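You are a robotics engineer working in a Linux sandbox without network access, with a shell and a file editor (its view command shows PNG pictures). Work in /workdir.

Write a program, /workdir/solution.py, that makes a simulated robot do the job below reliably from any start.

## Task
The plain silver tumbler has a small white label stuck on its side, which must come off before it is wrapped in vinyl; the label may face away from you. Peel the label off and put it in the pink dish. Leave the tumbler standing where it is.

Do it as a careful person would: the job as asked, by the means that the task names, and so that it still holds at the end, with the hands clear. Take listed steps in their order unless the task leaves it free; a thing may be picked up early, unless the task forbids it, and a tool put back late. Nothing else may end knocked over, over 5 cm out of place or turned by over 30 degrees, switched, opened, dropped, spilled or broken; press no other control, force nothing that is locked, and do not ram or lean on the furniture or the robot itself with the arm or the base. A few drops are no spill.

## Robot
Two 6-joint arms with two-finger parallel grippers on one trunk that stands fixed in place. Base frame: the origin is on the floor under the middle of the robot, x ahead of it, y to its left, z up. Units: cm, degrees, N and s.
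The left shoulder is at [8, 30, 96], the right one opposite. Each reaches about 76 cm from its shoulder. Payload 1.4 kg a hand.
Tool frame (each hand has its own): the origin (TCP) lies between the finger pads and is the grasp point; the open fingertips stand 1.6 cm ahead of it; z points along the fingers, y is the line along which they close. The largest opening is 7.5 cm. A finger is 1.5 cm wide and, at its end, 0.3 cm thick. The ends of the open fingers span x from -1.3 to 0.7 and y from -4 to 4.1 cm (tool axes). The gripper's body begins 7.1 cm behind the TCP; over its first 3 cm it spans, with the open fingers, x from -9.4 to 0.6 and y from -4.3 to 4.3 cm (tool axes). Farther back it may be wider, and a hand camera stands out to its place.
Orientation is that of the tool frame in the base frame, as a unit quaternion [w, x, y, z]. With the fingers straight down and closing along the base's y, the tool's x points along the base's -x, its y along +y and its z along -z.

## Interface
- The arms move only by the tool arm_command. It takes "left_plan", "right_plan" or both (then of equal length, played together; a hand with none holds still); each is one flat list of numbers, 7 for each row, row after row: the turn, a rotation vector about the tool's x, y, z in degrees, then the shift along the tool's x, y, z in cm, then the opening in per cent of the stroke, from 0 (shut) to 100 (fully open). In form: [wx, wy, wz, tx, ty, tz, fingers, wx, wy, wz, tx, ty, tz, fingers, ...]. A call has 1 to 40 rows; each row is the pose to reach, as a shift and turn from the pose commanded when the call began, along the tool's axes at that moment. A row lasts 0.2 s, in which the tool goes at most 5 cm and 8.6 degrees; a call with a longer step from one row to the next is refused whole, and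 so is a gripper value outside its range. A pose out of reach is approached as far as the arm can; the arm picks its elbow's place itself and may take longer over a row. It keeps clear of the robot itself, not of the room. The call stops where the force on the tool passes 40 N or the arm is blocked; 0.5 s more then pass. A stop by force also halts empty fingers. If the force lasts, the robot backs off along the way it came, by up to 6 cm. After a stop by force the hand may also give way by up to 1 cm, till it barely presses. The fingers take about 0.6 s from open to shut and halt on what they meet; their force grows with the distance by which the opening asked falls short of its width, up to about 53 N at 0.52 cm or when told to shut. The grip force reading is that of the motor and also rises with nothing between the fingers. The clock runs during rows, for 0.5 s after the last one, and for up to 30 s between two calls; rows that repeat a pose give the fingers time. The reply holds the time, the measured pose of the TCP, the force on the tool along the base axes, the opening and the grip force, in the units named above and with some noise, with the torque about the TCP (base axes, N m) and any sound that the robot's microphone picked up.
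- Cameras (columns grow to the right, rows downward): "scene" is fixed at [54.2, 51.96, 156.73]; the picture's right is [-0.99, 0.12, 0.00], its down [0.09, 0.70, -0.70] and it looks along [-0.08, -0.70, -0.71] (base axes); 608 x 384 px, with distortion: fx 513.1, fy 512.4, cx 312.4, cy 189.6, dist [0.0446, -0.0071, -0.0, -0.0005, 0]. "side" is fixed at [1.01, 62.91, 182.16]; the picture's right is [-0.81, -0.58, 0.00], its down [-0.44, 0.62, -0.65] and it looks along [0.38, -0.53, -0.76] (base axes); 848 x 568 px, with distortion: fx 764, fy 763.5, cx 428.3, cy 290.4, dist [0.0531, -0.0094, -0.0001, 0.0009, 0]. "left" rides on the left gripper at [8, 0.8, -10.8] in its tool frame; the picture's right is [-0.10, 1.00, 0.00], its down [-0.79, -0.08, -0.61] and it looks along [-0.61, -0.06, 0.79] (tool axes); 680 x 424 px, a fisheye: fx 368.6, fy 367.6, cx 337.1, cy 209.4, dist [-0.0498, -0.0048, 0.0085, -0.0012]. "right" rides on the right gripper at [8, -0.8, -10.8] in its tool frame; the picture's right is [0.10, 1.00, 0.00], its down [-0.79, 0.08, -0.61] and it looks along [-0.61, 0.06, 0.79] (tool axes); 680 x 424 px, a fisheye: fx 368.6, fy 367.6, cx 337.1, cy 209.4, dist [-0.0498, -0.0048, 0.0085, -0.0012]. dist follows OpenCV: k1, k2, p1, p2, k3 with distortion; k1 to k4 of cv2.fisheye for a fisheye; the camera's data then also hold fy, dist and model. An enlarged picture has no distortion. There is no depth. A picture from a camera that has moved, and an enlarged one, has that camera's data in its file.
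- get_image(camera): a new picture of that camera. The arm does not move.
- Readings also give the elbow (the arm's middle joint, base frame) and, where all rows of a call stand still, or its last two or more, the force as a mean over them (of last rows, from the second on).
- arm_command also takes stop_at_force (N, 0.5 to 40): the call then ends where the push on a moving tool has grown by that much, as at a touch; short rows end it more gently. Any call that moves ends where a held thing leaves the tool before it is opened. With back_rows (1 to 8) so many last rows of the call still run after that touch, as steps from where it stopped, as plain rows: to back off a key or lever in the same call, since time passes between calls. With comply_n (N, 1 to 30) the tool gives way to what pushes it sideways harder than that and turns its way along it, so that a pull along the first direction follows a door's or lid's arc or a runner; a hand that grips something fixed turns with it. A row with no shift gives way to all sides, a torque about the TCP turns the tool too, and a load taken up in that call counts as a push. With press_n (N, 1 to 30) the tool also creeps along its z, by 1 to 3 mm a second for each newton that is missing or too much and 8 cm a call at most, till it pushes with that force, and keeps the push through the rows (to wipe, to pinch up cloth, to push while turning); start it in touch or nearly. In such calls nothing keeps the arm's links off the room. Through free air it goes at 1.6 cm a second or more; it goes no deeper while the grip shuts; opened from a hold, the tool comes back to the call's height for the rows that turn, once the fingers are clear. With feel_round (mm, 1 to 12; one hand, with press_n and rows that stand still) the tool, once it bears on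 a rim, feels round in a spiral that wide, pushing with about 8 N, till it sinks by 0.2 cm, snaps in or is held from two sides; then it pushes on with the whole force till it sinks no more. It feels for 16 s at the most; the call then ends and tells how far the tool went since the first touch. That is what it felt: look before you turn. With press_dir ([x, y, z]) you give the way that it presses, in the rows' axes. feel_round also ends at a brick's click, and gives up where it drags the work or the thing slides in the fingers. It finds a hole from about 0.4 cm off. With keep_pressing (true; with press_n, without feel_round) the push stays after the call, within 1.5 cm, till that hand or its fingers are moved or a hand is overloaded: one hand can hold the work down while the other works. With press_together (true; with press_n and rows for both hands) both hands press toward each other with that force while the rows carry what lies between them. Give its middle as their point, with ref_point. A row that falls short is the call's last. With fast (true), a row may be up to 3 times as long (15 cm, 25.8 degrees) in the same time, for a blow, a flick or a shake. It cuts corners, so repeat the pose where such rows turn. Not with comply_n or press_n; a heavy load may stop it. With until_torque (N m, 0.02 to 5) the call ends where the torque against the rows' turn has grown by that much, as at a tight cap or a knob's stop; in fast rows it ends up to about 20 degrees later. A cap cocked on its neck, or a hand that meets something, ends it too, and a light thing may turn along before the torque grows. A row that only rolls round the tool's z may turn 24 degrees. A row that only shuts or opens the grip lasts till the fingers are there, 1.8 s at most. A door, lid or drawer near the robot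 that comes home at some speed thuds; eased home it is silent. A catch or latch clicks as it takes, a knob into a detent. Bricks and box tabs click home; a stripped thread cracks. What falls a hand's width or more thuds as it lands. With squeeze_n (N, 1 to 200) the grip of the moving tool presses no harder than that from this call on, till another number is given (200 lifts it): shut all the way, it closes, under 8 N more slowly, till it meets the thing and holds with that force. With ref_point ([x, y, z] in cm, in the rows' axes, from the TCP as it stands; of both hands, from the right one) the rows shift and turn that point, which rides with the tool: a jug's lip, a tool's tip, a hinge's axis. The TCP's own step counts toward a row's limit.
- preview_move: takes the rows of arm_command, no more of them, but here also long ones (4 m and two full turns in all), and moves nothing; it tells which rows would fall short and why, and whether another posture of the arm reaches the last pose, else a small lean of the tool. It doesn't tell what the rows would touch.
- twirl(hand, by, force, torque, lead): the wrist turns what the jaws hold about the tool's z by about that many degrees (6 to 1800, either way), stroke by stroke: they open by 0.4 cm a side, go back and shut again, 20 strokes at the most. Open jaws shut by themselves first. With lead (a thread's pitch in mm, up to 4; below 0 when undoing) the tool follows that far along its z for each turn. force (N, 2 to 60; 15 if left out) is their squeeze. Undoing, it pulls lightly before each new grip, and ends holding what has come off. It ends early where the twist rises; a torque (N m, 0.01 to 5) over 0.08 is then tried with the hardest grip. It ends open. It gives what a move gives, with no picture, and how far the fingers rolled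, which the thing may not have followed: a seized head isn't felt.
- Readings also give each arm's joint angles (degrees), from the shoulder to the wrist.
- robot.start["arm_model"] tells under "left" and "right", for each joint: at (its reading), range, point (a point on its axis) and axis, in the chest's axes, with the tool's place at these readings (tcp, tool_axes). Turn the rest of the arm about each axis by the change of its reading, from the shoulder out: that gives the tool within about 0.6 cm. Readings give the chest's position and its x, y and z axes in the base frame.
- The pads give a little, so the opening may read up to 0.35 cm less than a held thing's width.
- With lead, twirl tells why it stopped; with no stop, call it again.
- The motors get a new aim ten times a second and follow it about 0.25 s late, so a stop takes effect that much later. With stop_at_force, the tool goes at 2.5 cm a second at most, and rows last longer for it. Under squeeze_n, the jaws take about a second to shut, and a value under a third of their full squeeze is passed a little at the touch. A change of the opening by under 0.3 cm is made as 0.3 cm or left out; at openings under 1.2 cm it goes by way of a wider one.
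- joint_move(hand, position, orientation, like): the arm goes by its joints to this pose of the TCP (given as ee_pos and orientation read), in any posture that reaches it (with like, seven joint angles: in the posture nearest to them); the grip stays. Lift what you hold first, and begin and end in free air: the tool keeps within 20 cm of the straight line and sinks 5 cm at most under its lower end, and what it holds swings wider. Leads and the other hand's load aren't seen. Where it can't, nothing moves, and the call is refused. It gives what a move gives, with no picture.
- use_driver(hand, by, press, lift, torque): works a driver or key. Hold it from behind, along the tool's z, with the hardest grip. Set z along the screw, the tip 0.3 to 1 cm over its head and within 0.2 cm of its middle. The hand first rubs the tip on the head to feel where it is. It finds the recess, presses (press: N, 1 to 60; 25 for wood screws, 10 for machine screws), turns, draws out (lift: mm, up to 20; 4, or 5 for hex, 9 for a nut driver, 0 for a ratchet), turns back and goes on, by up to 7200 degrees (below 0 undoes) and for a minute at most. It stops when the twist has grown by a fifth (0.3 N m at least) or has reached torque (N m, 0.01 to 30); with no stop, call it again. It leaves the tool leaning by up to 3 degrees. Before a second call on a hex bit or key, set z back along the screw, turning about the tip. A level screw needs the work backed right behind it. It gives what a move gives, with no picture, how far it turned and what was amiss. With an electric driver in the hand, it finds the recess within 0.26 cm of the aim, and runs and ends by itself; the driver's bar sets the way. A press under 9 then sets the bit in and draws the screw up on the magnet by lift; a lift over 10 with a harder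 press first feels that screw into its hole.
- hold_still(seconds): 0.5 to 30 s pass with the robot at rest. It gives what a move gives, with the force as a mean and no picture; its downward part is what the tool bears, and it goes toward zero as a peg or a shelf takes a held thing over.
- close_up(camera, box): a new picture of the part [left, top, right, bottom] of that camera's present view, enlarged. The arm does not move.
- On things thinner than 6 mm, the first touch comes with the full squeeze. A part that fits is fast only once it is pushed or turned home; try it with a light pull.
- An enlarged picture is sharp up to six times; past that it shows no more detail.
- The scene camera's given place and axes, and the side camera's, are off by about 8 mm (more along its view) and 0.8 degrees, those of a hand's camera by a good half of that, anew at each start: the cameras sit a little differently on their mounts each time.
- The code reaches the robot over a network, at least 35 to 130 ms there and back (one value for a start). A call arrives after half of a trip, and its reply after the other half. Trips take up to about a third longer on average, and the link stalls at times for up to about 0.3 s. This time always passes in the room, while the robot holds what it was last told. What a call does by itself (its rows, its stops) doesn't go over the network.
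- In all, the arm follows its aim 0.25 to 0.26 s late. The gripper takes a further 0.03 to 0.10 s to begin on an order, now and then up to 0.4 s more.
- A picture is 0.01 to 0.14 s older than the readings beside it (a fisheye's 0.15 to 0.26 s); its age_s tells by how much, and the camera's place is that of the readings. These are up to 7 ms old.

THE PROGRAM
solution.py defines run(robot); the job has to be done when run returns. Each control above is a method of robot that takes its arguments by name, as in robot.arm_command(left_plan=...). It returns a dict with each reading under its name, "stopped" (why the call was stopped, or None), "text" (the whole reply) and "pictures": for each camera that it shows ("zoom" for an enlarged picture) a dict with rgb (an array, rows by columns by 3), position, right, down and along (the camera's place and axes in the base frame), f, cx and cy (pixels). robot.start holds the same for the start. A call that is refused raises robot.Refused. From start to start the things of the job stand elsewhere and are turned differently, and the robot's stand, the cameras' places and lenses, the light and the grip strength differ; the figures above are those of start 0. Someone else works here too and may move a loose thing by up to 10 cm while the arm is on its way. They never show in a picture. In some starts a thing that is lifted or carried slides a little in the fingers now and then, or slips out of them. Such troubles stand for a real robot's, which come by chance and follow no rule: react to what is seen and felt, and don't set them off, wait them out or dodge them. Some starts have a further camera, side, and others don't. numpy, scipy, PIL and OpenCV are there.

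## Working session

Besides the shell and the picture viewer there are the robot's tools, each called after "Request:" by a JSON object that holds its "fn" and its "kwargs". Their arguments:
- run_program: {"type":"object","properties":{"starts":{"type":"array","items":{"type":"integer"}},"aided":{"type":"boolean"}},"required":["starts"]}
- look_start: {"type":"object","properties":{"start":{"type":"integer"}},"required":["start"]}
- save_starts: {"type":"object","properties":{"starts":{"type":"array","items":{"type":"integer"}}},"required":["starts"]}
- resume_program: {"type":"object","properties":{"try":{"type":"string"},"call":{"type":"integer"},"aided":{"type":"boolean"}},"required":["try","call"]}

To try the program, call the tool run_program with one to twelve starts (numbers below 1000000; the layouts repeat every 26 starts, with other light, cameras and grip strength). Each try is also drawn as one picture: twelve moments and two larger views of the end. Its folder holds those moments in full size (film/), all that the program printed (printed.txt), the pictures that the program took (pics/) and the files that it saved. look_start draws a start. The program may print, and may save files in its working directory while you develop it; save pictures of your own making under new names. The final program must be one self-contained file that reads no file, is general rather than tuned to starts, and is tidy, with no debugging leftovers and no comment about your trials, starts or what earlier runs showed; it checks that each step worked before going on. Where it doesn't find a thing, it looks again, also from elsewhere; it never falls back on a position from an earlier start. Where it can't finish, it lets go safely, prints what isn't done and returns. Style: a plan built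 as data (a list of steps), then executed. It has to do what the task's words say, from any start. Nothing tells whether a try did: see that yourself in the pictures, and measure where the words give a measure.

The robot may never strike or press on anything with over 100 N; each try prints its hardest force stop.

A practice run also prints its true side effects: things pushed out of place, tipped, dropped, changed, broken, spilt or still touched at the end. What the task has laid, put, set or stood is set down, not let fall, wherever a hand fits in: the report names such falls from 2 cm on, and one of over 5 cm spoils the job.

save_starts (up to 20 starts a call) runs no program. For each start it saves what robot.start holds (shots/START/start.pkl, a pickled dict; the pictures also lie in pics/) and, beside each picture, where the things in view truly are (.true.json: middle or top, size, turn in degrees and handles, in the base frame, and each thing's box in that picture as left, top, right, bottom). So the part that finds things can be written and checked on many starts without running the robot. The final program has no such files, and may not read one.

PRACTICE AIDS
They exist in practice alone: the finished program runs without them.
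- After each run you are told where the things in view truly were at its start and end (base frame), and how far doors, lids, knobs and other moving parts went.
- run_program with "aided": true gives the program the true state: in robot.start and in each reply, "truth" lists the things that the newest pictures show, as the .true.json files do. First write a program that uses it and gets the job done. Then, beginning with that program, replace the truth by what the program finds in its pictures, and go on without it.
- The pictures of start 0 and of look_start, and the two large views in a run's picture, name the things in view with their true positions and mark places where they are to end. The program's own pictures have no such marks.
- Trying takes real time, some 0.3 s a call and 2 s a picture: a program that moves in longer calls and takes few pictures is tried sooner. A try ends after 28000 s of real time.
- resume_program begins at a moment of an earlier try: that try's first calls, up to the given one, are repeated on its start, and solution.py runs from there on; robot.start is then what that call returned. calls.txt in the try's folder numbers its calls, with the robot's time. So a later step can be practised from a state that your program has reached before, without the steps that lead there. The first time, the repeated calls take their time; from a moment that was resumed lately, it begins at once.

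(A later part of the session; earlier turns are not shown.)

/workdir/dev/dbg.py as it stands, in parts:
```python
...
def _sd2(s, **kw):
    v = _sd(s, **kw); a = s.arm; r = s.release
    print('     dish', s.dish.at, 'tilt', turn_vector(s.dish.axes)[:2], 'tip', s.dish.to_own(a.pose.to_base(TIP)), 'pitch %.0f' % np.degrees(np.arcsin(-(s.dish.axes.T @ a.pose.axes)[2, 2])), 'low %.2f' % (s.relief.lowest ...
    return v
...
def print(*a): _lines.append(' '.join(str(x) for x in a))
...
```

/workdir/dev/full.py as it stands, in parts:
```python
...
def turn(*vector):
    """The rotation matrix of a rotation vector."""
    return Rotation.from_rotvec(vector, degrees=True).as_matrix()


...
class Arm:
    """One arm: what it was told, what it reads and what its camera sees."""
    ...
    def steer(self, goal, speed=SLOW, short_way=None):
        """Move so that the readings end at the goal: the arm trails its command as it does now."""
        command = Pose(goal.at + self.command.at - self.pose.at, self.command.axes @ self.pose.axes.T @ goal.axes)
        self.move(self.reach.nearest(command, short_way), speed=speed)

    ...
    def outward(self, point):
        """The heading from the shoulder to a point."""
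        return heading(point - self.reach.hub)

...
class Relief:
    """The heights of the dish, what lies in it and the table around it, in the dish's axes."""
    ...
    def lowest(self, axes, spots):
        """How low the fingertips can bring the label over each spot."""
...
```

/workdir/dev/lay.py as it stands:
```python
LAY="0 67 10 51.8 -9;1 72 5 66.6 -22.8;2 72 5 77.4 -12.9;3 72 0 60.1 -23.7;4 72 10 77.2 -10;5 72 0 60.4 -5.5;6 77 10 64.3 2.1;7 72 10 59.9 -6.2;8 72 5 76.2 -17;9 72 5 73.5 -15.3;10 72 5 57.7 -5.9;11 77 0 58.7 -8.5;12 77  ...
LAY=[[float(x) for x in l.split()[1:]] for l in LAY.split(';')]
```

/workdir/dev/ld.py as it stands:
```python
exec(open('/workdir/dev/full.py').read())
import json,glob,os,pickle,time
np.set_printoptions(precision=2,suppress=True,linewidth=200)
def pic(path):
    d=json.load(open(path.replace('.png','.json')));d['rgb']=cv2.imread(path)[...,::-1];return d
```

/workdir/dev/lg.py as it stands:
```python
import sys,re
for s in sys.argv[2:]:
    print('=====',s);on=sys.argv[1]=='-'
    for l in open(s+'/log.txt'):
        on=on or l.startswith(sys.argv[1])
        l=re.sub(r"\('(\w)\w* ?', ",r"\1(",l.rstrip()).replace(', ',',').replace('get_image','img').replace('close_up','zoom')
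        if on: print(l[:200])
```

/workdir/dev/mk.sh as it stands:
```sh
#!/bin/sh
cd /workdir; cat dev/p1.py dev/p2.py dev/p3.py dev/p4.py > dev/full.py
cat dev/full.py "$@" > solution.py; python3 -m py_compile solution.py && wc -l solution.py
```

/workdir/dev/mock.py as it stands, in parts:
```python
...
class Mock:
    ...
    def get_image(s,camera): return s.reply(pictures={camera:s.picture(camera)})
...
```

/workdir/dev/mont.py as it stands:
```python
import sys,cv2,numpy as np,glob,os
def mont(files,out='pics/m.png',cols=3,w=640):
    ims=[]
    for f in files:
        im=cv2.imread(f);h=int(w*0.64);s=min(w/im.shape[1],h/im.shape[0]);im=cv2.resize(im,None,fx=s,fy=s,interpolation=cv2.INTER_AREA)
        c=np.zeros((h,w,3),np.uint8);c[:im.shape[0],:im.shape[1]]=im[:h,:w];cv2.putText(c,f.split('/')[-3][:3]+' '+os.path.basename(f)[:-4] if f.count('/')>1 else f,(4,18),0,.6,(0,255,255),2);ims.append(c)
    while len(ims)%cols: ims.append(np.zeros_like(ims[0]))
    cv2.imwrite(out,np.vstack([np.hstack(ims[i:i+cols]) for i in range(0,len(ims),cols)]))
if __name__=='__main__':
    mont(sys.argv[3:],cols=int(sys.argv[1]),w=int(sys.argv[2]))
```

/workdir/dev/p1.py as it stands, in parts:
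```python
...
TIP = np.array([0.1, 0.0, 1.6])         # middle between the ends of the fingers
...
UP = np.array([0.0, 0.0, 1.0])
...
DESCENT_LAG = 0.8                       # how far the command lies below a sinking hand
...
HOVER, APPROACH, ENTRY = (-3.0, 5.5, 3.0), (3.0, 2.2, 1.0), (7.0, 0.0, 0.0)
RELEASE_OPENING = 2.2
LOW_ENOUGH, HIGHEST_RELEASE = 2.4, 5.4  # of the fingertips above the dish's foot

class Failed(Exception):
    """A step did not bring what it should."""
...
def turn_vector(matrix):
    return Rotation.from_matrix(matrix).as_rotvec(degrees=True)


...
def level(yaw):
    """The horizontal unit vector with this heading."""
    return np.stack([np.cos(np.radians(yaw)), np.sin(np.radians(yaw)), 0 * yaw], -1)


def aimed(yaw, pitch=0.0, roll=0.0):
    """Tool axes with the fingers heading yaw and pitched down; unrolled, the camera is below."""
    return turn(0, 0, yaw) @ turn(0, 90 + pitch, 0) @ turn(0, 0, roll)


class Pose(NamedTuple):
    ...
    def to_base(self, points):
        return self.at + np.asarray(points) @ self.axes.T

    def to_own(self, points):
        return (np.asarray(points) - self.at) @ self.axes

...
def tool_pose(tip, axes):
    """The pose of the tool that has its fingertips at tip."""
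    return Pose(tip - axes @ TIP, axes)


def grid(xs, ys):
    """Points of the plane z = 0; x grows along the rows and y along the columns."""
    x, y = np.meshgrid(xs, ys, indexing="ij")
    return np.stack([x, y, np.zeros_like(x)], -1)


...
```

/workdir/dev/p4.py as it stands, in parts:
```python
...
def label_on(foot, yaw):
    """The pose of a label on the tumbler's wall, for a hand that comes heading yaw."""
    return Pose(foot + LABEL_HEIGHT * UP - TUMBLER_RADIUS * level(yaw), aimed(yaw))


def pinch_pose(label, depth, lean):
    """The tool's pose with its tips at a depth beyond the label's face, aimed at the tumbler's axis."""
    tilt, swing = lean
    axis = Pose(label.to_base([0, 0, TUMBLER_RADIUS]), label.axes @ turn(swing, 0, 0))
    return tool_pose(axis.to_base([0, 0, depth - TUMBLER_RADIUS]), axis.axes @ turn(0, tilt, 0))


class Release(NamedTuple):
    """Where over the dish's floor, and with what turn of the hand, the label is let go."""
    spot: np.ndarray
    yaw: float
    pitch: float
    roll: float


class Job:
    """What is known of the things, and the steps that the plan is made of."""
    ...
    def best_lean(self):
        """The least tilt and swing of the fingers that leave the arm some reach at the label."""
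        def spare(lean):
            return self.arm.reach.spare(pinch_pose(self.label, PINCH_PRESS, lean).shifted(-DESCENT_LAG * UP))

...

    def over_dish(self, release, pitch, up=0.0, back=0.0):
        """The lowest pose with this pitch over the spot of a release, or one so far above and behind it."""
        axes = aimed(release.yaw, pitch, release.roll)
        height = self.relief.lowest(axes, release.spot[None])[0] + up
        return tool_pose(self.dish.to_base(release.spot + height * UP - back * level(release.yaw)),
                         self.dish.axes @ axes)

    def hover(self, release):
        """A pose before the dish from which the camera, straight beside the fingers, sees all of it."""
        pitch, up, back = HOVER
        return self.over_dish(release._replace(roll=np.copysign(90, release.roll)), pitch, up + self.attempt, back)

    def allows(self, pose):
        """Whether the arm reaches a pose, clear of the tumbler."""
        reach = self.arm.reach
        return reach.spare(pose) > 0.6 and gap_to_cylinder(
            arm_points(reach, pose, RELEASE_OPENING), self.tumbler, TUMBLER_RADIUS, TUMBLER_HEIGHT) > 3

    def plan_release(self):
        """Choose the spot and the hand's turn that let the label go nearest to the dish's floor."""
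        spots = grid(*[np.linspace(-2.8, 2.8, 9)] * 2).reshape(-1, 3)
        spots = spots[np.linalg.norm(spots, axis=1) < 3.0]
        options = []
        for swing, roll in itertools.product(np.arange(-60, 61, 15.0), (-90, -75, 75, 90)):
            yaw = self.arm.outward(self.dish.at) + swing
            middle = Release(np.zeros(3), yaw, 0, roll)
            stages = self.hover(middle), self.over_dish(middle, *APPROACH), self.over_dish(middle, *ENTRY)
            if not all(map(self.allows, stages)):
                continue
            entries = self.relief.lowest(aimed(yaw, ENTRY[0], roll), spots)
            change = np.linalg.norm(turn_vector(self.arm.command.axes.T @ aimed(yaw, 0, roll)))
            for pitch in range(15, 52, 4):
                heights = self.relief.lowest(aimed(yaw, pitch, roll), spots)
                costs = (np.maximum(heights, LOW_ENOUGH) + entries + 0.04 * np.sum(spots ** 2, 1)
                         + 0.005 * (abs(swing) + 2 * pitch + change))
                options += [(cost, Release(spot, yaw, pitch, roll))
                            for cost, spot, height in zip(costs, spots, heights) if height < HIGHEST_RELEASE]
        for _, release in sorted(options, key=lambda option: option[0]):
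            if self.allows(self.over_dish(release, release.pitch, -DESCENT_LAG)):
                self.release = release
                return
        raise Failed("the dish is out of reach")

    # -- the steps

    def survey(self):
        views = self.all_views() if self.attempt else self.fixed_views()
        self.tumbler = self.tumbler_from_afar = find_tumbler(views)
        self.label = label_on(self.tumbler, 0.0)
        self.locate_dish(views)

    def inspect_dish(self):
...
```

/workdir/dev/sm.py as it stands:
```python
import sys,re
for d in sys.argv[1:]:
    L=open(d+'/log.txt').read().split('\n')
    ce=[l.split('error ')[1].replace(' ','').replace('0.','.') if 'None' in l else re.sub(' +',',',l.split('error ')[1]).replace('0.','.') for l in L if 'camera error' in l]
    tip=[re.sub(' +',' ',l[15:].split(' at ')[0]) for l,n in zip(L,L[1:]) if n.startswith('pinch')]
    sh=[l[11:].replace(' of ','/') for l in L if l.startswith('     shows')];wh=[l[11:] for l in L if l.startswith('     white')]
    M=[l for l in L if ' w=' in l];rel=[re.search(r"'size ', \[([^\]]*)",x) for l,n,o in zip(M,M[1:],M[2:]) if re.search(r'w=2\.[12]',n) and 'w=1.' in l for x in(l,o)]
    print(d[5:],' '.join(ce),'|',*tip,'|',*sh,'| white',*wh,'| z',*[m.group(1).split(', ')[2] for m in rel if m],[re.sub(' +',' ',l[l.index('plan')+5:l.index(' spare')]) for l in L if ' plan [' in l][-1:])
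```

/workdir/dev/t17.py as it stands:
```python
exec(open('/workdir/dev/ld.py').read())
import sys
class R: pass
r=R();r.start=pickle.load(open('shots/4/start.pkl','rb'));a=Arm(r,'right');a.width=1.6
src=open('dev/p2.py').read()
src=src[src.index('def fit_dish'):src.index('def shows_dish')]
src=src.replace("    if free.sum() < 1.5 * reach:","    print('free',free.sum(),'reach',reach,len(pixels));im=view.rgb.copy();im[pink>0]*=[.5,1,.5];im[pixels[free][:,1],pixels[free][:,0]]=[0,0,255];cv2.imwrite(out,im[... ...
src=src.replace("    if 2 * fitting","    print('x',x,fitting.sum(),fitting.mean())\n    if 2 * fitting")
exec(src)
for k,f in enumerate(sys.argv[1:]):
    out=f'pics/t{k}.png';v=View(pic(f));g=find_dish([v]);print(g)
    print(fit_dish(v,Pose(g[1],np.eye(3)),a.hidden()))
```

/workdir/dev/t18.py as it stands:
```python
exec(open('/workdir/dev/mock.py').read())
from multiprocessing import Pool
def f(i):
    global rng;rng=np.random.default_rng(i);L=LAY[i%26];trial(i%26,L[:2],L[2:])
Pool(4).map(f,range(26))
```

```bash
cd /workdir && python3 - <<'E'
p=open('dev/p4.py').read()
p=p.replace('''    """Where over the dish's floor, and with what turn of the hand, the label is let go."""
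    spot: np.ndarray
    yaw: float
    pitch: float
    roll: float
''','''    """How the hand is turned in the dish, and over which spots it comes in and lets go."""
    yaw: float
    pitch: float
    roll: float
    entry: np.ndarray = np.zeros(3)
    spot: np.ndarray = np.zeros(3)
''')
a=p.index('    def over_dish(');b=p.index('    def hover(')
p=p[:a]+'''    def over_dish(self, release, pitch, up=0.0, back=0.0):
        """The lowest pose with this pitch on the way to a release, or one so far above and behind it."""
        axes = aimed(release.yaw, pitch, release.roll)
        spot = release.spot if pitch == release.pitch else release.entry
        height = self.relief.lowest(axes, spot[None])[0] + up
        return tool_pose(self.dish.to_base(spot + height * UP - back * level(release.yaw)), self.dish.axes @ axes)

'''+p[b:]
a=p.index('    def plan_release(');b=p.index('    # -- the steps')
p=p[:a]+'''    def plan_release(self):
        """Choose the spots and the hand's turn that let the label go nearest to the dish's floor."""
        spots = grid(*[np.linspace(-2.8, 2.8, 9)] * 2).reshape(-1, 3)
        spots = spots[np.linalg.norm(spots, axis=1) < 3.0]
        off_middle = 0.04 * np.sum(spots ** 2, 1)
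        options = []
        for swing, roll in itertools.product(np.arange(-60, 61, 15.0), (-90, -75, 75, 90)):
            yaw = self.arm.outward(self.dish.at) + swing
            entry_costs = self.relief.lowest(aimed(yaw, ENTRY[0], roll), spots) + off_middle
            way_in = Release(yaw, 90, roll, spots[np.argmin(entry_costs)])
            stages = self.hover(way_in), self.over_dish(way_in, *APPROACH), self.over_dish(way_in, *ENTRY)
            if not all(map(self.allows, stages)):
                continue
            change = np.linalg.norm(turn_vector(self.arm.command.axes.T @ aimed(yaw, 0, roll)))
            for pitch in RELEASE_PITCHES:
                heights = self.relief.lowest(aimed(yaw, pitch, roll), spots)
                costs = (np.maximum(heights, LOW_ENOUGH) + off_middle + entry_costs.min()
                         + 0.003 * (abs(swing) + 2 * pitch + change))
                options += [(cost, way_in._replace(pitch=pitch, spot=spot))
                            for cost, spot, height in zip(costs, spots, heights) if height < HIGHEST_RELEASE]
        for _, release in sorted(options, key=lambda option: option[0]):
            if self.allows(self.over_dish(release, release.pitch, -DESCENT_LAG)):
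                self.release = release
                return
        raise Failed("the dish is out of reach")

'''+p[b:]
open('dev/p4.py','w').write(p)
p=open('dev/p1.py').read()
p=p.replace("LOW_ENOUGH, HIGHEST_RELEASE = 2.4, 5.4","RELEASE_PITCHES = range(15, 61, 3)\nLOW_ENOUGH, HIGHEST_RELEASE = 1.9, 5.4")
open('dev/p1.py','w').write(p)
p=open('dev/dbg.py').read()
p=p.replace("*((r.spot[:2], np.array(r[1:]).round()) if r else ())","*((r.entry[:2], r.spot[:2], np.array(r[:3]).round()) if r else ())")
open('dev/dbg.py','w').write(p)
E
dev/mk.sh dev/dbg.py
cat > dev/t10.py <<'E'
exec(open('/workdir/dev/ld.py').read());exec(open('dev/lay.py').read())
class R: pass
rng=np.random.default_rng(0)
for i in range(26):
    r=R();r.start=pickle.load(open(f'shots/{i}/start.pkl','rb'));L=LAY[i]
    j=Job(r);j.tumbler=np.r_[L[:2],80.];j.dish=Pose(np.r_[L[2:],80.],np.eye(3));j.label=label_on(j.tumbler,0.)
    j.arm=a=max(j.arms,key=j.merit)
    c=grid(*[np.arange(-.8,.9,.2)]*2).reshape(-1,3);c=c[np.linalg.norm(c,axis=1)<1.0];w=level(rng.uniform(0,360))
    j.relief=Relief(np.concatenate([c+1.5*w,c-1.1*w]));lean=j.best_lean();a.command=pinch_pose(j.label,-9,lean)
    t0=time.time();j.plan_release();dt=time.time()-t0;r=j.release
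    h=lambda p:j.dish.to_own(j.over_dish(r,p).to_base(TIP))[2]
    print(i,a.side[0],r.entry[:2],r.spot[:2],'swing %.0f pitch %d roll %d'%(r.yaw-a.outward(j.dish.at),r.pitch,r.roll),'entry %.1f mid %.1f rel %.1f'%(h(7),h((7+r.pitch)/2),h(r.pitch)),'%.1fs'%dt)
E
python3 dev/t10.py
```

```text
1169 solution.py
0 l [-2.1  0.7] [-0.7  1.4] swing 0 pitch 60 roll 75 entry 5.5 mid 4.0 rel 2.0 0.4s
1 r [-2.1  0. ] [-0.7 -1.4] swing 0 pitch 57 roll -75 entry 5.5 mid 4.1 rel 2.0 0.6s
2 r [-2.8  0. ] [0. 0.] swing 15 pitch 36 roll -75 entry 5.4 mid 4.6 rel 3.2 2.4s
3 r [-2.1 -2.1] [-1.4 -0.7] swing 45 pitch 60 roll 75 entry 5.3 mid 4.1 rel 2.1 0.2s
4 r [-2.8  0. ] [-0.7  0.7] swing 15 pitch 36 roll -75 entry 5.4 mid 4.6 rel 3.4 3.5s
5 l [-2.1  0.7] [1.4 1.4] swing 0 pitch 57 roll 75 entry 5.5 mid 4.1 rel 2.3 0.6s
6 l [-2.1  0.7] [-0.7  1.4] swing -15 pitch 60 roll 75 entry 5.5 mid 4.0 rel 2.0 0.6s
7 l [-2.8  0. ] [-1.4  0. ] swing 15 pitch 60 roll -75 entry 5.4 mid 4.1 rel 2.0 0.5s
8 r [-2.8  0. ] [ 0.7 -1.4] swing 0 pitch 42 roll -90 entry 5.3 mid 4.5 rel 2.9 1.1s
9 r [-2.8  0. ] [ 0.7 -1.4] swing 15 pitch 48 roll -75 entry 5.4 mid 4.3 rel 2.5 0.6s
10 l [-2.8  0. ] [-1.4  0. ] swing 30 pitch 60 roll -75 entry 5.4 mid 4.1 rel 2.0 0.6s
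11 l [-2.1  0.7] [-0.7  1.4] swing 0 pitch 60 roll -75 entry 5.5 mid 4.0 rel 2.3 0.6s
12 r [-2.1 -2.1] [-1.4  0. ] swing 30 pitch 60 roll 75 entry 5.3 mid 4.1 rel 2.0 0.2s
13 r [-2.8  0. ] [-1.4 -0.7] swing 0 pitch 60 roll -75 entry 5.4 mid 4.1 rel 2.3 0.6s
14 r [-2.1  0. ] [-1.4 -0.7] swing -15 pitch 33 roll 75 entry 5.5 mid 4.7 rel 3.8 4.4s
15 r [-2.8  0. ] [-1.4  0.7] swing -30 pitch 60 roll 75 entry 5.4 mid 4.1 rel 2.0 0.6s
16 r [-2.8  0. ] [-1.4  0. ] swing 0 pitch 60 roll 75 entry 5.4 mid 4.1 rel 2.1 0.6s
17 l [-2.1  2.1] [-1.4  0.7] swing 0 pitch 60 roll -75 entry 5.3 mid 4.1 rel 2.2 0.5s
18 r [-2.1 -0.7] [-0.7 -0.7] swing 15 pitch 51 roll -75 entry 5.5 mid 4.2 rel 2.3 0.6s
19 r [ 0.  -2.8] [-1.4 -0.7] swing 30 pitch 60 roll 75 entry 5.4 mid 4.0 rel 2.0 0.3s
20 r [-2.8  0. ] [-0.7 -1.4] swing 15 pitch 60 roll -75 entry 5.4 mid 4.0 rel 2.3 0.5s
21 r [-2.8  0. ] [-1.4  0. ] swing -15 pitch 60 roll -75 entry 5.4 mid 4.1 rel 2.2 0.4s
22 r [-2.1  0. ] [-1.4 -0.7] swing -15 pitch 60 roll -75 entry 5.5 mid 4.0 rel 2.2 0.4s
23 r [-2.8  0. ] [-1.4  0.7] swing -30 pitch 60 roll 75 entry 5.4 mid 4.1 rel 2.0 0.6s
24 l [-2.8  0. ] [0.  1.4] swing 15 pitch 51 roll 75 entry 5.4 mid 4.3 rel 2.3 0.4s
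25 l [-2.1  2.1] [1.4 0.7] swing 0 pitch 60 roll 75 entry 5.3 mid 4.1 rel 2.3 0.6s
```

```bash
cd /workdir && python3 - <<'E'
p=open('dev/p4.py').read()
p=p.replace("spots) + off_middle\n            way_in","spots) + 2 * off_middle\n            way_in")
p=p.replace('''            for pitch in RELEASE_PITCHES:
''','''            for pitch in RELEASE_PITCHES:
                if self.arm.reach.spare(self.over_dish(way_in, pitch)) < -1:
                    continue
''')
open('dev/p4.py','w').write(p)
E
dev/mk.sh dev/dbg.py; python3 dev/t10.py | sed -n '3p;5p;9p;15p;1p;20p'; OMP_NUM_THREADS=1 timeout 200 python3 dev/t18.py | grep -vE "Done t [0-9]+ room [2-9].* pitch [3-6] drop \[[^]]*\] *$"
```

```text
1171 solution.py
0 l [-2.1  0.7] [-0.7  1.4] swing 0 pitch 60 roll 75 entry 5.5 mid 4.0 rel 2.0 0.7s
2 r [-1.4 -0.7] [0. 0.] swing 15 pitch 36 roll -75 entry 5.6 mid 4.6 rel 3.2 0.6s
4 r [-2.1 -0.7] [-0.7  0.7] swing 15 pitch 36 roll -75 entry 5.5 mid 4.6 rel 3.4 0.9s
8 r [-2.1  0. ] [ 0.7 -1.4] swing 0 pitch 42 roll -90 entry 5.5 mid 4.4 rel 2.9 0.6s
14 r [-1.4 -0.7] [-1.4 -0.7] swing 15 pitch 33 roll -75 entry 5.6 mid 4.7 rel 3.8 0.9s
19 r [-0.7 -2.1] [-1.4 -0.7] swing 30 pitch 60 roll 75 entry 5.5 mid 4.0 rel 2.0 0.5s
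3 [72.  0.] [ 60. -24.] Done t 67 room 6.1 pitch 4 drop [-1.3 -0.8  2.4] ['seen 0.9'] 
19 [72. 10.] [54.  1.] Done t 67 room 1.9 pitch 6 drop [-1.8 -0.3  2.2]  
```

Request:
{"fn": "run_program", "kwargs": {"starts": [30,34,36,37,40,41,42,43], "aided": true}}

```text
start 30: the program ran to its end; ended at 78 s after 45 calls; force stops 0; side effects: size label was let fall 4 cm into its place; picture: runs/036_start30/film.png
truly, at the start (base frame, cm): size label middle [68.3, 10.0, 95.0], turned -90.0 degrees; scrap dish middle [77.2, -10.0, 81.5], turned -131.0 degrees; blank tumbler middle [72.0, 10.0, 90.2], turned -180.0 degrees; vinyl squeegee middle [79.0, -40.1, 80.5], turned -82.0 degrees; vinyl wad middle [76.3, -11.1, 81.1], turned -131.0 degrees; vinyl wad middle [78.0, -9.2, 81.0], turned -131.0 degrees; resin ball middle [80.2, 47.9, 82.3], turned -90.0 degrees
truly, at the end (base frame, cm): size label middle [75.9, -8.8, 80.4], turned 5.0 degrees; scrap dish middle [77.2, -10.0, 81.5], turned -131.0 degrees; blank tumbler middle [72.0, 10.0, 90.2], turned 180.0 degrees; resin ball middle [80.2, 47.9, 82.3], turned -90.0 degrees
truly, parts that move: weeding pen button slides from 0 (shut) to 5 (open) mm: -0 at the start, -0 to -0 on the way, -0 at the end

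start 34: the program ran to its end; ended at 83 s after 45 calls; force stops 0; side effects: size label was let fall 3 cm into its place; picture: runs/036_start34/film.png
truly, at the start (base frame, cm): size label middle [68.3, 5.0, 95.0], turned -90.0 degrees; scrap dish middle [76.2, -17.0, 81.5], turned -119.0 degrees; vinyl wad middle [75.5, -18.3, 81.1], turned -119.0 degrees; vinyl wad middle [76.8, -16.1, 81.0], turned -119.0 degrees; blank tumbler middle [72.0, 5.0, 90.2], turned -180.0 degrees; resin ball middle [80.2, 42.9, 82.3], turned -90.0 degrees; vinyl squeegee middle [79.0, -45.1, 80.5], turned -82.0 degrees
truly, at the end (base frame, cm): size label middle [74.5, -16.1, 80.4], turned -178.0 degrees; scrap dish middle [76.2, -17.0, 81.5], turned -119.0 degrees; blank tumbler middle [72.0, 5.0, 90.2], turned 180.0 degrees; vinyl wad middle [75.5, -18.3, 81.1], turned -119.0 degrees; resin ball middle [80.2, 42.9, 82.3], turned -90.0 degrees; vinyl wad middle [76.8, -16.1, 81.0], turned -119.0 degrees
truly, parts that move: weeding pen button slides from 0 (shut) to 5 (open) mm: -0 at the start, -0 to -0 on the way, -0 at the end

start 36: the program ran to its end; ended at 76 s after 45 calls; force stops 0; side effects: none; picture: runs/036_start36/film.png
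truly, at the start (base frame, cm): size label middle [68.3, 5.0, 95.0], turned -90.0 degrees; scrap dish middle [57.7, -5.9, 81.5], turned -112.0 degrees; vinyl wad middle [57.2, -7.3, 81.1], turned -112.0 degrees; vinyl wad middle [58.2, -4.9, 81.0], turned -112.0 degrees; blank tumbler middle [72.0, 5.0, 90.2], turned -180.0 degrees; resin ball middle [80.2, 42.9, 82.3], turned -90.0 degrees; vinyl squeegee middle [79.0, -45.1, 80.5], turned -82.0 degrees
truly, at the end (base frame, cm): size label middle [56.2, -5.2, 80.4], turned -20.0 degrees; scrap dish middle [57.7, -5.9, 81.5], turned -112.0 degrees; vinyl wad middle [57.2, -7.3, 81.1], turned -112.0 degrees; vinyl wad middle [58.2, -4.9, 81.0], turned -112.0 degrees; blank tumbler middle [72.0, 5.0, 90.2], turned -180.0 degrees; vinyl squeegee middle [79.0, -45.1, 80.5], turned -82.0 degrees
truly, parts that move: weeding pen button slides from 0 (shut) to 5 (open) mm: -0 at the start, -0 to -0 on the way, -0 at the end

start 37: the program ran to its end; ended at 76 s after 42 calls; force stops 0; side effects: size label was let fall 3 cm into its place; picture: runs/036_start37/film.png
truly, at the start (base frame, cm): size label middle [73.3, 0.0, 95.0], turned -90.0 degrees; scrap dish middle [58.7, -8.5, 81.5], turned -152.0 degrees; vinyl wad middle [57.4, -9.2, 81.1], turned -152.0 degrees; vinyl wad middle [59.7, -8.0, 81.0], turned -152.0 degrees
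truly, at the end (base frame, cm): size label middle [57.7, -6.9, 80.4], turned 126.0 degrees; scrap dish middle [58.7, -8.5, 81.5], turned -152.0 degrees; vinyl wad middle [57.4, -9.2, 81.1], turned -152.0 degrees; vinyl wad middle [59.7, -8.0, 81.0], turned -152.0 degrees
truly, parts that move: weeding pen button slides from 0 (shut) to 5 (open) mm: -0 at the start, -0 to -0 on the way, -0 at the end
  trouble: stopped in row 7 (left hand): the held thing left the tool; the commanded pose is now the measured

start 40: the program ran to its end; ended at 98 s after 53 calls; force stops 0; side effects: none; picture: runs/036_start40/film.png
truly, at the start (base frame, cm): size label middle [73.3, 5.0, 95.0], turned -90.0 degrees; scrap dish middle [79.7, -12.1, 81.5], turned 161.0 degrees; vinyl wad middle [78.3, -11.6, 81.1], turned 161.0 degrees; blank tumbler middle [77.0, 5.0, 90.2], turned -180.0 degrees
truly, at the end (base frame, cm): size label middle [76.9, -11.0, 80.8], turned -22.0 degrees; scrap dish middle [79.4, -12.1, 81.5], turned 162.0 degrees
truly, parts that move: weeding pen button slides from 0 (shut) to 5 (open) mm: -0 at the start, -0 to -0 on the way, -0 at the end
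  trouble: the label is not seen in the dish
  trouble: the label is not seen in the dish
Not done: see that it lies in the dish; take the hand away; see that the tumbler stands

start 41: the program ran to its end; ended at 81 s after 45 calls; force stops 0; side effects: size label was let fall 4 cm into its place; picture: runs/036_start41/film.png
truly, at the start (base frame, cm): size label middle [68.3, 10.0, 95.0], turned -90.0 degrees; scrap dish middle [65.1, -7.5, 81.5], turned -147.0 degrees; vinyl wad middle [63.9, -8.3, 81.1], turned -147.0 degrees; vinyl wad middle [66.1, -7.0, 81.0], turned -147.0 degrees; blank tumbler middle [72.0, 10.0, 90.2], turned -180.0 degrees; vinyl squeegee middle [79.0, -40.1, 80.5], turned -82.0 degrees
truly, at the end (base frame, cm): size label middle [63.8, -6.1, 80.4], turned 149.0 degrees; scrap dish middle [65.2, -7.6, 81.5], turned -146.0 degrees; vinyl wad middle [64.0, -8.5, 81.1], turned -147.0 degrees; vinyl wad middle [66.1, -7.1, 81.0], turned -146.0 degrees; blank tumbler middle [72.0, 10.0, 90.2], turned -180.0 degrees; vinyl squeegee middle [79.0, -40.1, 80.5], turned -82.0 degrees
truly, parts that move: weeding pen button slides from 0 (shut) to 5 (open) mm: -0 at the start, -0 to -0 on the way, -0 at the end
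  trouble: DIVERGED [ 1.   -0.47  3.08] [-3.53 -1.47 -0.34] rows 7 spare [4.47 2.06 0.25 0.25]

start 42: the program ran to its end; ended at 88 s after 47 calls; force stops 0; side effects: none; picture: runs/036_start42/film.png
truly, at the start (base frame, cm): size label middle [68.3, 5.0, 95.0], turned -90.0 degrees; scrap dish middle [64.9, -8.4, 81.5], turned -70.0 degrees; vinyl wad middle [65.4, -9.8, 81.1], turned -70.0 degrees; vinyl wad middle [64.6, -7.3, 81.0], turned -70.0 degrees; blank tumbler middle [72.0, 5.0, 90.2], turned -180.0 degrees; resin ball middle [80.2, 42.9, 82.3], turned -90.0 degrees; vinyl squeegee middle [79.0, -45.1, 80.5], turned -82.0 degrees
truly, at the end (base frame, cm): size label middle [66.6, -7.5, 80.4], turned -166.0 degrees; scrap dish middle [64.9, -8.4, 81.5], turned -70.0 degrees; vinyl wad middle [65.5, -9.8, 81.1], turned -70.0 degrees; vinyl wad middle [64.7, -7.3, 81.0], turned -71.0 degrees; blank tumbler middle [72.1, 5.0, 90.2], turned 180.0 degrees; resin ball middle [80.2, 42.9, 82.3], turned -90.0 degrees

start 43: the program ran to its end; ended at 74 s after 42 calls; force stops 0; side effects: size label was let fall 4 cm into its place; picture: runs/036_start43/film.png
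truly, at the start (base frame, cm): size label middle [63.3, 5.0, 95.0], turned -90.0 degrees; scrap dish middle [56.1, -10.8, 81.5], turned -122.0 degrees; vinyl wad middle [55.3, -12.1, 81.1], turned -122.0 degrees; vinyl wad middle [56.7, -9.9, 81.0], turned -122.0 degrees; blank tumbler middle [67.0, 5.0, 90.2], turned -180.0 degrees; resin ball middle [75.2, 42.9, 82.3], turned -90.0 degrees; vinyl squeegee middle [74.0, -45.1, 80.5], turned -82.0 degrees; tumbler cradle middle [79.5, -32.0, 82.1], turned -90.0 degrees; vinyl overhang middle [79.2, 15.1, 83.6], its own corners [[78.7, 15.2, 80.0], [78.7, 15.2, 80.0], [79.6, 14.9, 80.0], [79.6, 14.9, 80.0]], 39% lying open; eye bolt middle [80.0, 43.4, 80.8], turned 100.0 degrees
truly, at the end (base frame, cm): size label middle [54.4, -10.4, 80.4], turned -29.0 degrees; scrap dish middle [56.1, -10.8, 81.5], turned -122.0 degrees; vinyl wad middle [55.3, -12.1, 81.1], turned -122.0 degrees; vinyl wad middle [56.7, -9.9, 81.0], turned -122.0 degrees; blank tumbler middle [67.1, 5.0, 90.2], turned 180.0 degrees; vinyl squeegee middle [74.0, -45.1, 80.5], turned -82.0 degrees; tumbler cradle middle [79.5, -32.0, 82.1], turned -90.0 degrees; resin ball middle [75.2, 42.9, 82.3], turned -90.0 degrees; vinyl overhang middle [79.2, 15.1, 83.6], its own corners [[78.7, 15.2, 80.0], [78.7, 15.2, 80.0], [79.6, 14.9, 80.0], [79.6, 14.9, 80.0]], 39% lying open
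truly, parts that move: weeding pen button slides from 0 (shut) to 5 (open) mm: -0 at the start, -0 to -0 on the way, -0 at the end
  trouble: stopped in row 5 (left hand): the held thing left the tool; the commanded pose is now the measured
```

```bash
cd /workdir && python3 dev/sm.py runs/036_*; for s in 30 41 43 37; do python3 dev/lg.py 'carry' runs/036_start$s | grep -vE "img|shows|zoom|^[a-z]|left_|right_|chest" | head -14 | cut -c1-165; done
```

```text
036_start30 [-.19,.33,.35] [-.2,.38,.33] | [ 0.06 -0.1 -0.28] rot [-0.11 -3.46 -0.28] | 36/36 22/22 | white 0.79 3.94 | z 84.1 80.4 ['[-1.4 -0.7] [-0.7 0.7] [ 32. 36. -75.]']
036_start34 [-.47,.02,-.07] [-.48,.05,-.07] | [ 0.01 0.01 -0.26] rot [-0.01 -3.39 0.02] | 34/36 20/20 | white 0.79 3.85 | z 83.8 80.4 ['[-2.1 0. ] [-0.7 0.7] [-4. 45. 75.]']
036_start36 [,.02,.06,-.,] [,.02,.05,-.01] | [ 0.11 0.16 -0.32] rot [-0.23 -3.08 0.04] | 36/36 22/22 | white 0.70 3.81 | z 82.6 80.4 ['[-1.4 0.7] [-0.7 0.7] [-21. 60. -75.]']
036_start37 [-.7,-.23,.81] [-.72,-.24,.82] | [ 0.13 0.03 -0.35] rot [-0.24 -3.76 0.29] | 36/36 | white 0.70 2.22 | z ['[-1.4 0.7] [0.7 1.4] [-38. 48. 75.]']
036_start40 [-.09,.32,.24] [-.15,.35,.22] | [ 0.1 0.09 -0.28] rot [1.57 5.41 0.54] | 36/36 22/22 | white 0.94 1.32 1.58 | z 83.2 80.8 ['[-1.4 -0.7] [-1.4 0.7] [ 29. 30. -75.]']
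036_start41 [-1.14,-.28,.41] [-1.14,-.26,.44] | [-0.09 0.06 -0.3 ] rot [-0.08 -2.69 -0. ] | 36/36 22/22 | white 0.66 3.54 | z 86.0 80.4 ['[-1.4 0.7] [0. 1.4] [-32. 45. 75.]']
036_start42 [,.8,.14,-.78] None [,.81,.15,-.79] | [ 0. -0.02 -0.35] rot [-0.19 -3.31 -0.12] | 36/36 20/20 | white 0.77 3.85 | z 81.8 80.4 ['[-1.4 -0.7] [-1.4 0.7] [20. 60. 75.]']
036_start43 [-.55,.45,.5,] [-.59,.49,.44] | [ 0.04 -0.08 -0.27] rot [-1.1 -3.18 -0.21] | 34/36 | white 0.68 3.89 | z ['[-1.4 0.7] [-1.4 0. ] [-25. 60. -75.]']
===== runs/036_start30
  #28 t=51.1 right [72.01,-12.25,94.3] w=1.56  [s([74.4,-11.0,93.0])]
     dish [76.75 -9.41 81.57] tilt [ 3.32 -2.12] tip [-2.85 -1.36 13.17] pitch -5 low 8.08 plan [-1.4 -0.7] [-0.7  0.7] [ 32.  36. -75.] spare 7.5
  #30 t=54.1 right [72.67,-12.02,89.67] w=1.56  [s([74.9,-10.9,88.1])]
  #32 t=56.4 right [73.75,-11.35,87.29] w=1.56  [s([76.0,-10.6,85.6])]
  #33 t=57.8 right [73.7,-11.37,86.8] w=1.56  [s([75.8,-10.6,84.9])]
  #34 t=59.6 right [73.67,-11.14,86.87] w=1.56  [s([75.4,-10.5,84.7])]
  #35 t=61.6 right [74.99,-9.57,88.27] w=1.56  [s([76.4,-9.1,86.1])]
  #36 t=63.9 right [74.93,-9.5,86.22] w=1.56  [s([76.2,-9.1,84.1])]
  #38 t=66.0 right [74.92,-9.49,86.2] w=2.16  [s([75.9,-8.8,80.4])]
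  #39 t=69.0 right [74.62,-9.54,89.33] w=2.16  [s([75.9,-8.8,80.4])]
  #40 t=71.5 right [71.75,-10.79,101.18] w=2.16  [s([75.9,-8.8,80.4])]
     dish [78.   -8.38 81.56] tilt [ 4.58 -3.13] tip [-3.87 -0.6  19.15] pitch 35 low 4.30 plan [-1.4 -0.7] [-0.7  0.7] [ 32.  36. -75.] spare 2.4
     white 3.94
===== runs/036_start41
  #28 t=52.1 left [60.15,-3.29,90.88] w=1.56  [s([59.6,-3.6,93.1])]
     dish [66.21 -7.94 76.77] tilt [1.46 4.47] tip [-5.72  4.25 13.59] pitch -4 low 7.93 plan [-1.4  0.7] [0.  1.4] [-32.  45.  75.] spare 7.6
  #30 t=56.0 left [63.29,-6.26,85.98] w=1.56  [s([62.9,-6.7,88.0])]
  #32 t=58.6 left [63.88,-6.85,82.83] w=1.56  [s([63.5,-7.5,84.7])]
  #33 t=60.0 left [63.71,-6.71,82.77] w=1.56  [s([63.4,-7.4,84.5])]
  #34 t=62.1 left [63.69,-6.78,82.24] w=1.56  [s([63.6,-7.8,83.2])]
  #35 t=64.1 left [63.29,-4.69,79.42] w=1.56  [s([65.3,-7.3,84.7])]
  trouble: DIVERGED [ 1.   -0.47  3.08] [-3.53 -1.47 -0.34] rows 7 spare [4.47 2.06 0.25 0.25]
  #36 t=65.9 left [65.11,-5.88,84.59] w=1.56  [s([64.8,-6.8,86.0])]
  #38 t=68.0 left [64.73,-5.62,83.77] w=2.16  [s([63.8,-6.1,80.4])]
  #39 t=71.0 left [64.2,-5.21,88.13] w=2.16  [s([63.8,-6.1,80.4])]
  #40 t=73.5 left [65.06,-7.09,94.94] w=2.16  [s([63.8,-6.1,80.4])]
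     dish [69.2  -9.77 84.05] tilt [-3.08 -3.16] tip [-2.33  1.46 10.38] pitch 32 low 4.15 plan [-1.4  0.7] [0.  1.4] [-32.  45.  75.] spare 3.5
===== runs/036_start43
  #28 t=51.4 left [50.78,-8.12,93.23] w=1.57  [s([52.4,-8.5,92.6])]
     dish [ 56.38 -11.28  80.51] tilt [-1.23 -0.8 ] tip [-4.    2.15 12.93] pitch -3 low 7.22 plan [-1.4  0.7] [-1.4  0. ] [-25.  60. -75.] spare 3.1
  #30 t=54.5 left [52.36,-9.44,89.23] w=1.57  [s([53.8,-9.9,88.5])]
  #32 t=57.0 left [53.4,-9.84,86.32] w=1.57  [s([54.8,-10.3,85.5])]
  #33 t=58.3 left [53.41,-9.84,86.56] w=1.57  [s([54.8,-10.3,85.6])]
  #34 t=60.5 left [53.41,-9.63,85.63] w=0.0 stopped in row 5 (left hand): the held thing left the tool; the commanded pose is now the measured one [s([54.4,-10.4,80.
  trouble: stopped in row 5 (left hand): the held thing left the tool; the commanded pose is now the measured one
  #35 t=62.5 left [53.39,-9.66,85.64] w=3.0  [s([54.4,-10.4,80.4])]
  #36 t=65.4 left [53.27,-9.49,89.39] w=3.0  [s([54.4,-10.4,80.4])]
  #37 t=68.1 left [52.87,-13.47,102.2] w=3.0  [s([54.4,-10.4,80.4])]
     dish [ 56.62 -11.45  80.39] tilt [-2.09 -1.3 ] tip [-2.45 -3.57 20.64] pitch 47 low 3.97 plan [-1.4  0.7] [-1.4  0. ] [-25.  60. -75.] spare 1.2
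     white 3.89
  #40 t=73.3 left [40.15,29.61,100.31] w=3.0  [s([54.4,-10.4,80.4])]
===== runs/036_start37
  #28 t=51.6 left [54.45,-8.32,94.73] w=1.57  [s([57.5,-8.4,91.9])]
     dish [ 57.46 -10.37  82.65] tilt [-5.46 -2.6 ] tip [-1.13 -0.   12.17] pitch 6 low 5.96 plan [-1.4  0.7] [0.7 1.4] [-38.  48.  75.] spare 8.8
  #30 t=54.6 left [53.42,-7.67,91.85] w=1.57  [s([56.4,-8.0,89.2])]
  #32 t=57.5 left [54.27,-8.15,88.25] w=1.57  [s([57.2,-8.3,85.4])]
  #33 t=59.0 left [54.4,-8.09,88.44] w=1.57  [s([57.2,-8.2,85.5])]
  #34 t=61.4 left [54.37,-8.23,87.41] w=0.0 stopped in row 7 (left hand): the held thing left the tool; the commanded pose is now the measured one [s([57.7,-6.9,80.4
  trouble: stopped in row 7 (left hand): the held thing left the tool; the commanded pose is now the measured one
  #35 t=63.4 left [54.38,-8.22,87.42] w=2.99  [s([57.7,-6.9,80.4])]
  #36 t=66.5 left [54.27,-8.08,91.37] w=2.99  [s([57.7,-6.9,80.4])]
  #37 t=69.2 left [56.56,-9.67,100.46] w=2.99  [s([57.7,-6.9,80.4])]
     dish [ 58.74 -11.34  81.92] tilt [-5.87 -2.1 ] tip [-0.59 -0.76 17.47] pitch 49 low 3.13 plan [-1.4  0.7] [0.7 1.4] [-38.  48.  75.] spare 1.6
     white 2.22
  #40 t=75.9 left [40.38,29.96,100.37] w=2.99  [s([57.7,-6.9,80.4])]
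```

```bash
cd /workdir && grep "dish \[" runs/036_start41/log.txt | cut -c1-120; ls runs/036_start41/pics/*left.png runs/036_start40/pics/*zoom.png | sed 's/.*pics.//' | tr '\n' ' '; sed -i "s/^r=R();r.start=.*/r=R();r.start=pickle.load(open('shots\/4\/start.pkl','rb'));a=Arm(r,'left' if 'left' in sys.argv[1] else 'right');a.width=1.6/" dev/t17.py; python3 dev/t17.py $(ls runs/036_start41/pics/*left.png | sed -n '2p;3p;6p') 2>/dev/null | grep -v "^ "; python3 dev/mont.py 3 500 pics/t0.png pics/t1.png pics/t2.png $(ls runs/036_start40/pics/*zoom.png | tail -2) $(ls runs/036_start41/pics/*left.png | sed -n '5p')
```

```text
     dish [64.77 -6.56 77.55] tilt [0.66 3.07] tip [-1.17  0.68 22.76] pitch 27 low 0.00 plan spare 3.2
     dish [66.21 -7.94 76.77] tilt [1.46 4.47] tip [-5.72  4.25 13.59] pitch -4 low 7.93 plan [-1.4  0.7] [0.  1.4] [-32
     dish [69.2  -9.77 84.05] tilt [-3.08 -3.16] tip [-2.33  1.46 10.38] pitch 32 low 4.15 plan [-1.4  0.7] [0.  1.4] [-
004_zoom.png 007_zoom.png 011_zoom.png 014_zoom.png 015_zoom.png 017_zoom.png 020_zoom.png 022_zoom.png 024_zoom.png 027_zoom.png 029_zoom.png 053_zoom.png 066_zoom.png 000_left.png 010_left.png 037_left.png 039_left.png 047_left.png 052_left.png (np.float32(0.8701228), array([65., -5., 80.]))
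free 365 reach 73.5507053575313 365
x [ 0.17 -0.47 -2.01  0.66  3.07] 183 1.0
Pose(at=array([65.17, -5.47, 77.99]), axes=array([[ 1.  ,  0.  ,  0.05],
(np.float32(0.6181225), array([63. , -2.5, 80. ]))
free 377 reach 120.58273289643202 447
x [ 3.44 -4.24 -2.99  1.45  4.49] 189 1.0
Pose(at=array([66.44, -6.74, 77.01]), axes=array([[ 1.  ,  0.  ,  0.08],
(np.float32(0.40428224), array([ 75. , -15.5,  80. ]))
free 400 reach 66.8471959233445 494
x [-5.41  6.83  4.47 -3.09 -3.08] 193 0.965
Pose(at=array([69.59, -8.67, 84.47]), axes=array([[ 1.  ,  0.  , -0.05],
```

View /workdir/pics/m.png

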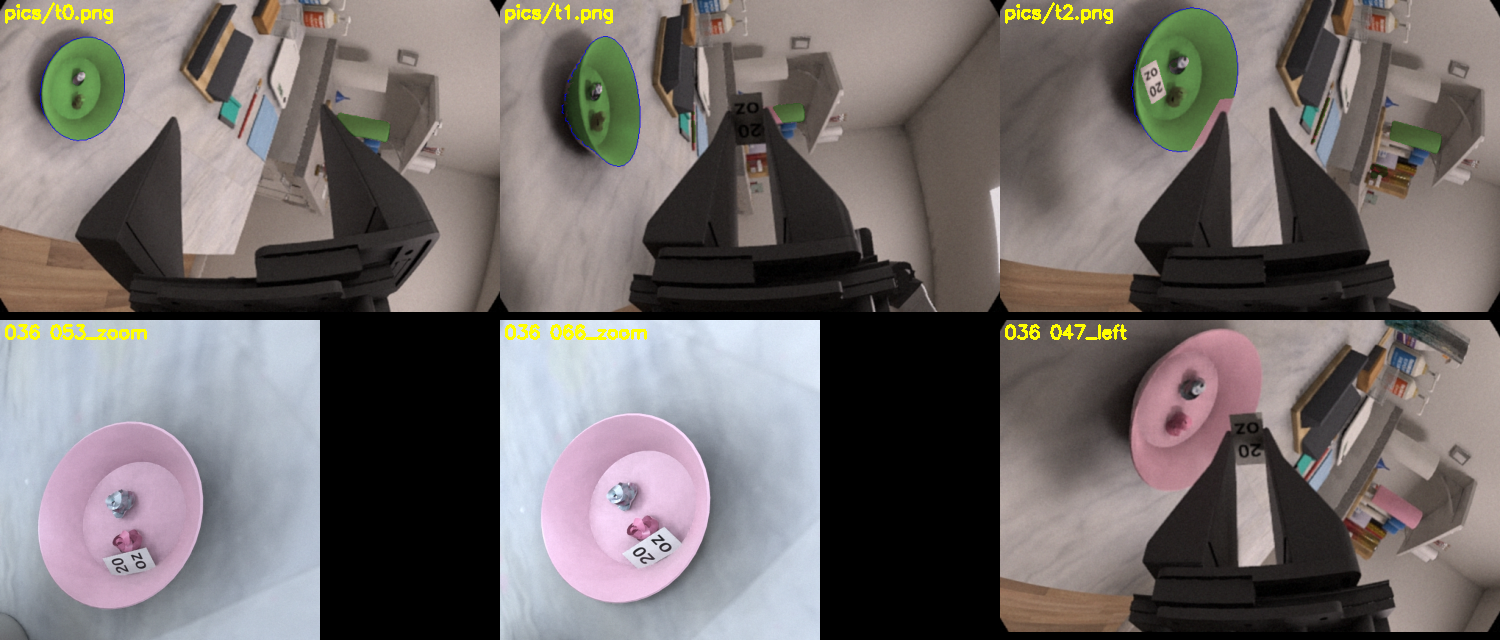

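```bash
cd /workdir && grep -A26 DIVERGED runs/036_start41/log.txt | grep -vE "^right_|chest" | cut -c1-250 | head -14; grep -o '"age_s": [0-9.]*' runs/036_start41/pics/0{37,39,47,52}_left.json; cat > dev/x5.py <<'E'

np.set_printoptions(precision=2, suppress=True, linewidth=200)
def run(robot):
    robot.start['pictures'] = robot.get_image(camera='left')['pictures']
    a = Arm(robot, 'left'); a.opening = 0
    def show(r): print(r['t'], r['left_ee_pos'], r['left_joint angles'], r['left_ft_force'], [t['centre'] for t in r.get('truth') or () if t['name'] == 'size label'])
    show(robot.start)
    real = robot
    class S:
        def arm_command(s, **k):
            r = real.arm_command(**k); show(r); return r
    a.robot = S()
    d = Pose(np.array([66.21, -7.94, 76.77]), turn(1.46, 4.47, 0))
    a.steer(tool_pose(d.to_base([0, 1.4, 2.9]), d.axes @ aimed(-32, 45, 75)))
    for i in range(4):
        show(robot.hold_still(seconds=0.5)); show(robot.get_image(camera='left'))
E
dev/mk.sh dev/x5.py
```

```text
  trouble: DIVERGED [ 1.   -0.47  3.08] [-3.53 -1.47 -0.34] rows 7 spare [4.47 2.06 0.25 0.25]
t: 64.1
left_ee_pos: [63.29, -4.69, 79.42]
left_orientation: [0.304, 0.758, 0.567, 0.11]
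left_ft_force: [11.4, -8.3, -4.2]
left_mean force: [6.85, -5.39, -1.85]
left_torque: [0.13, 0.04, 0.0]
left_grip_width: 1.56
left_grip_force: 6.8
left_joint angles: [35.0, 80.8, 0.0, 25.2, 36.2, 91.0, -71.8]
left_elbow: [28.99, 13.89, 100.21]
left joints allow a turn about the tool's z of: [40.0, 0.0]
  #36 t=65.9 left [65.11, -5.88, 84.59] w=1.56  [('size ', [64.8, -6.8, 86.0])]
  #37 get_image [('size ', [64.6, -6.7, 85.7], 171.0, 52), ('scrap', [65.2, -7.6, 81.5], -146.0, 0), ('blank', [72.0, 10.0, 90.2], -180.0, 0)]
runs/036_start41/pics/037_left.json:"age_s": 0.188
runs/036_start41/pics/039_left.json:"age_s": 0.19
runs/036_start41/pics/047_left.json:"age_s": 0.168
runs/036_start41/pics/052_left.json:"age_s": 0.187
1124 solution.py
```

Request:
{"fn": "resume_program", "kwargs": {"try": "runs/036_start41", "call": 34, "aided": true}}

```text
start 41: the program crashed; ended at 65 s after 4 calls; force stops 0; side effects: scrap dish was pushed out of place; scrap dish is still touched; vinyl wad is still touched; size label is still touched; picture: runs/037_start41/film.png
truly, at the start (base frame, cm): size label middle [68.3, 10.0, 95.0], turned -90.0 degrees; scrap dish middle [65.1, -7.5, 81.5], turned -147.0 degrees; vinyl wad middle [63.9, -8.3, 81.1], turned -147.0 degrees; vinyl wad middle [66.1, -7.0, 81.0], turned -147.0 degrees; blank tumbler middle [72.0, 10.0, 90.2], turned -180.0 degrees; vinyl squeegee middle [79.0, -40.1, 80.5], turned -82.0 degrees
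truly, at the end (base frame, cm): size label middle [65.9, -7.7, 87.7], turned 172.0 degrees; scrap dish middle [65.2, -7.6, 81.5], turned -146.0 degrees; vinyl wad middle [66.1, -7.1, 81.0], turned -146.0 degrees; vinyl wad middle [64.0, -8.5, 81.1], turned -146.0 degrees; blank tumbler middle [72.0, 10.0, 90.2], turned -180.0 degrees; tumbler cradle middle [84.5, -27.0, 82.1], turned -90.0 degrees; vinyl overhang middle [84.2, 20.1, 83.6], its own corners [[83.7, 20.2, 80.0], [83.7, 20.2, 80.0], [84.6, 19.9, 80.0], [84.6, 19.9, 80.0]], 39% lying open; long vinyl strip middle [90.3, 14.9, 81.2], its own corners [[94.4, 12.1, 82.6], [85.0, 18.5, 80.2], [85.4, 18.9, 80.1], [94.5, 12.1, 82.1]], 100% lying open; snowflake tumbler middle [93.8, 16.3, 83.7], turned -111.0 degrees; weeding pen button middle [98.4, 4.7, 80.6], slid to -0.0 (shut 0.0, open 0.5); vinyl squeegee middle [79.0, -40.1, 80.5], turned -82.0 degrees; weeding pen middle [100.9, -1.5, 80.7], turned 21.0 degrees; short vinyl strip middle [91.9, 19.8, 81.4], its own corners [[87.2, 22.9, 83.4], [96.6, 16.4, 80.2], [96.3, 16.0, 80.0], [86.9, 22.9, 82.9]], 100% lying open
truly, parts that move: weeding pen button slides from 0 (shut) to 5 (open) mm: -0 at the start, -0 to -0 on the way, -0 at the end
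62.1 [63.69, -6.78, 82.25] [36.9, 65.6, 0.0, 64.4, -8.6, 93.7, -71.9] [-1.1, 0.9, -2.7] [[63.6, -7.8, 83.2]]
64.2 [63.55, -4.88, 79.44] [35.0, 82.8, 0.0, 21.3, 37.7, 91.0, -71.9] [8.3, -5.6, -2.1] [[65.7, -7.6, 84.8]]
65.3 [63.99, -5.18, 80.6] [35.0, 82.1, 0.0, 21.1, 36.9, 91.0, -71.9] [7.4, -6.4, -3.1] [[66.2, -7.9, 88.4]]
Traceback (most recent call last):
  File "solution.py", line 1124, in run
    show(robot.hold_still(seconds=0.5)); show(robot.get_image(camera='left'))
                                         ~~~~^^^^^^^^^^^^^^^^^^^^^^^^^^^^^^^^
  File "solution.py", line 1114, in show
    def show(r): print(r['t'], r['left_ee_pos'], r['left_joint angles'], r['left_ft_force'], [t['centre'] for t in r.get('truth') or () if t['name'] == 'size label'])
                       ~^^^^^
KeyError: 't'
```

```bash
cd /workdir && python3 - <<'E'
p=open('dev/x5.py').read()
a=p.index("    for i in range(4)")
p=p[:a]+'''    for i in range(8):
        show(robot.hold_still(seconds=0.5))
        for c in ('left','scene','side')[:3 if i<2 else 0]:
            r=robot.get_image(camera=c); print('   ',c,r['pictures'][c]['age_s'],np.array(r['pictures'][c]['position']),[t['centre'] for t in r.get('truth') or () if t['name'] == 'size label'])
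'''
open('dev/x5.py','w').write(p)
E
dev/mk.sh dev/x5.py
```

```text
1126 solution.py
```

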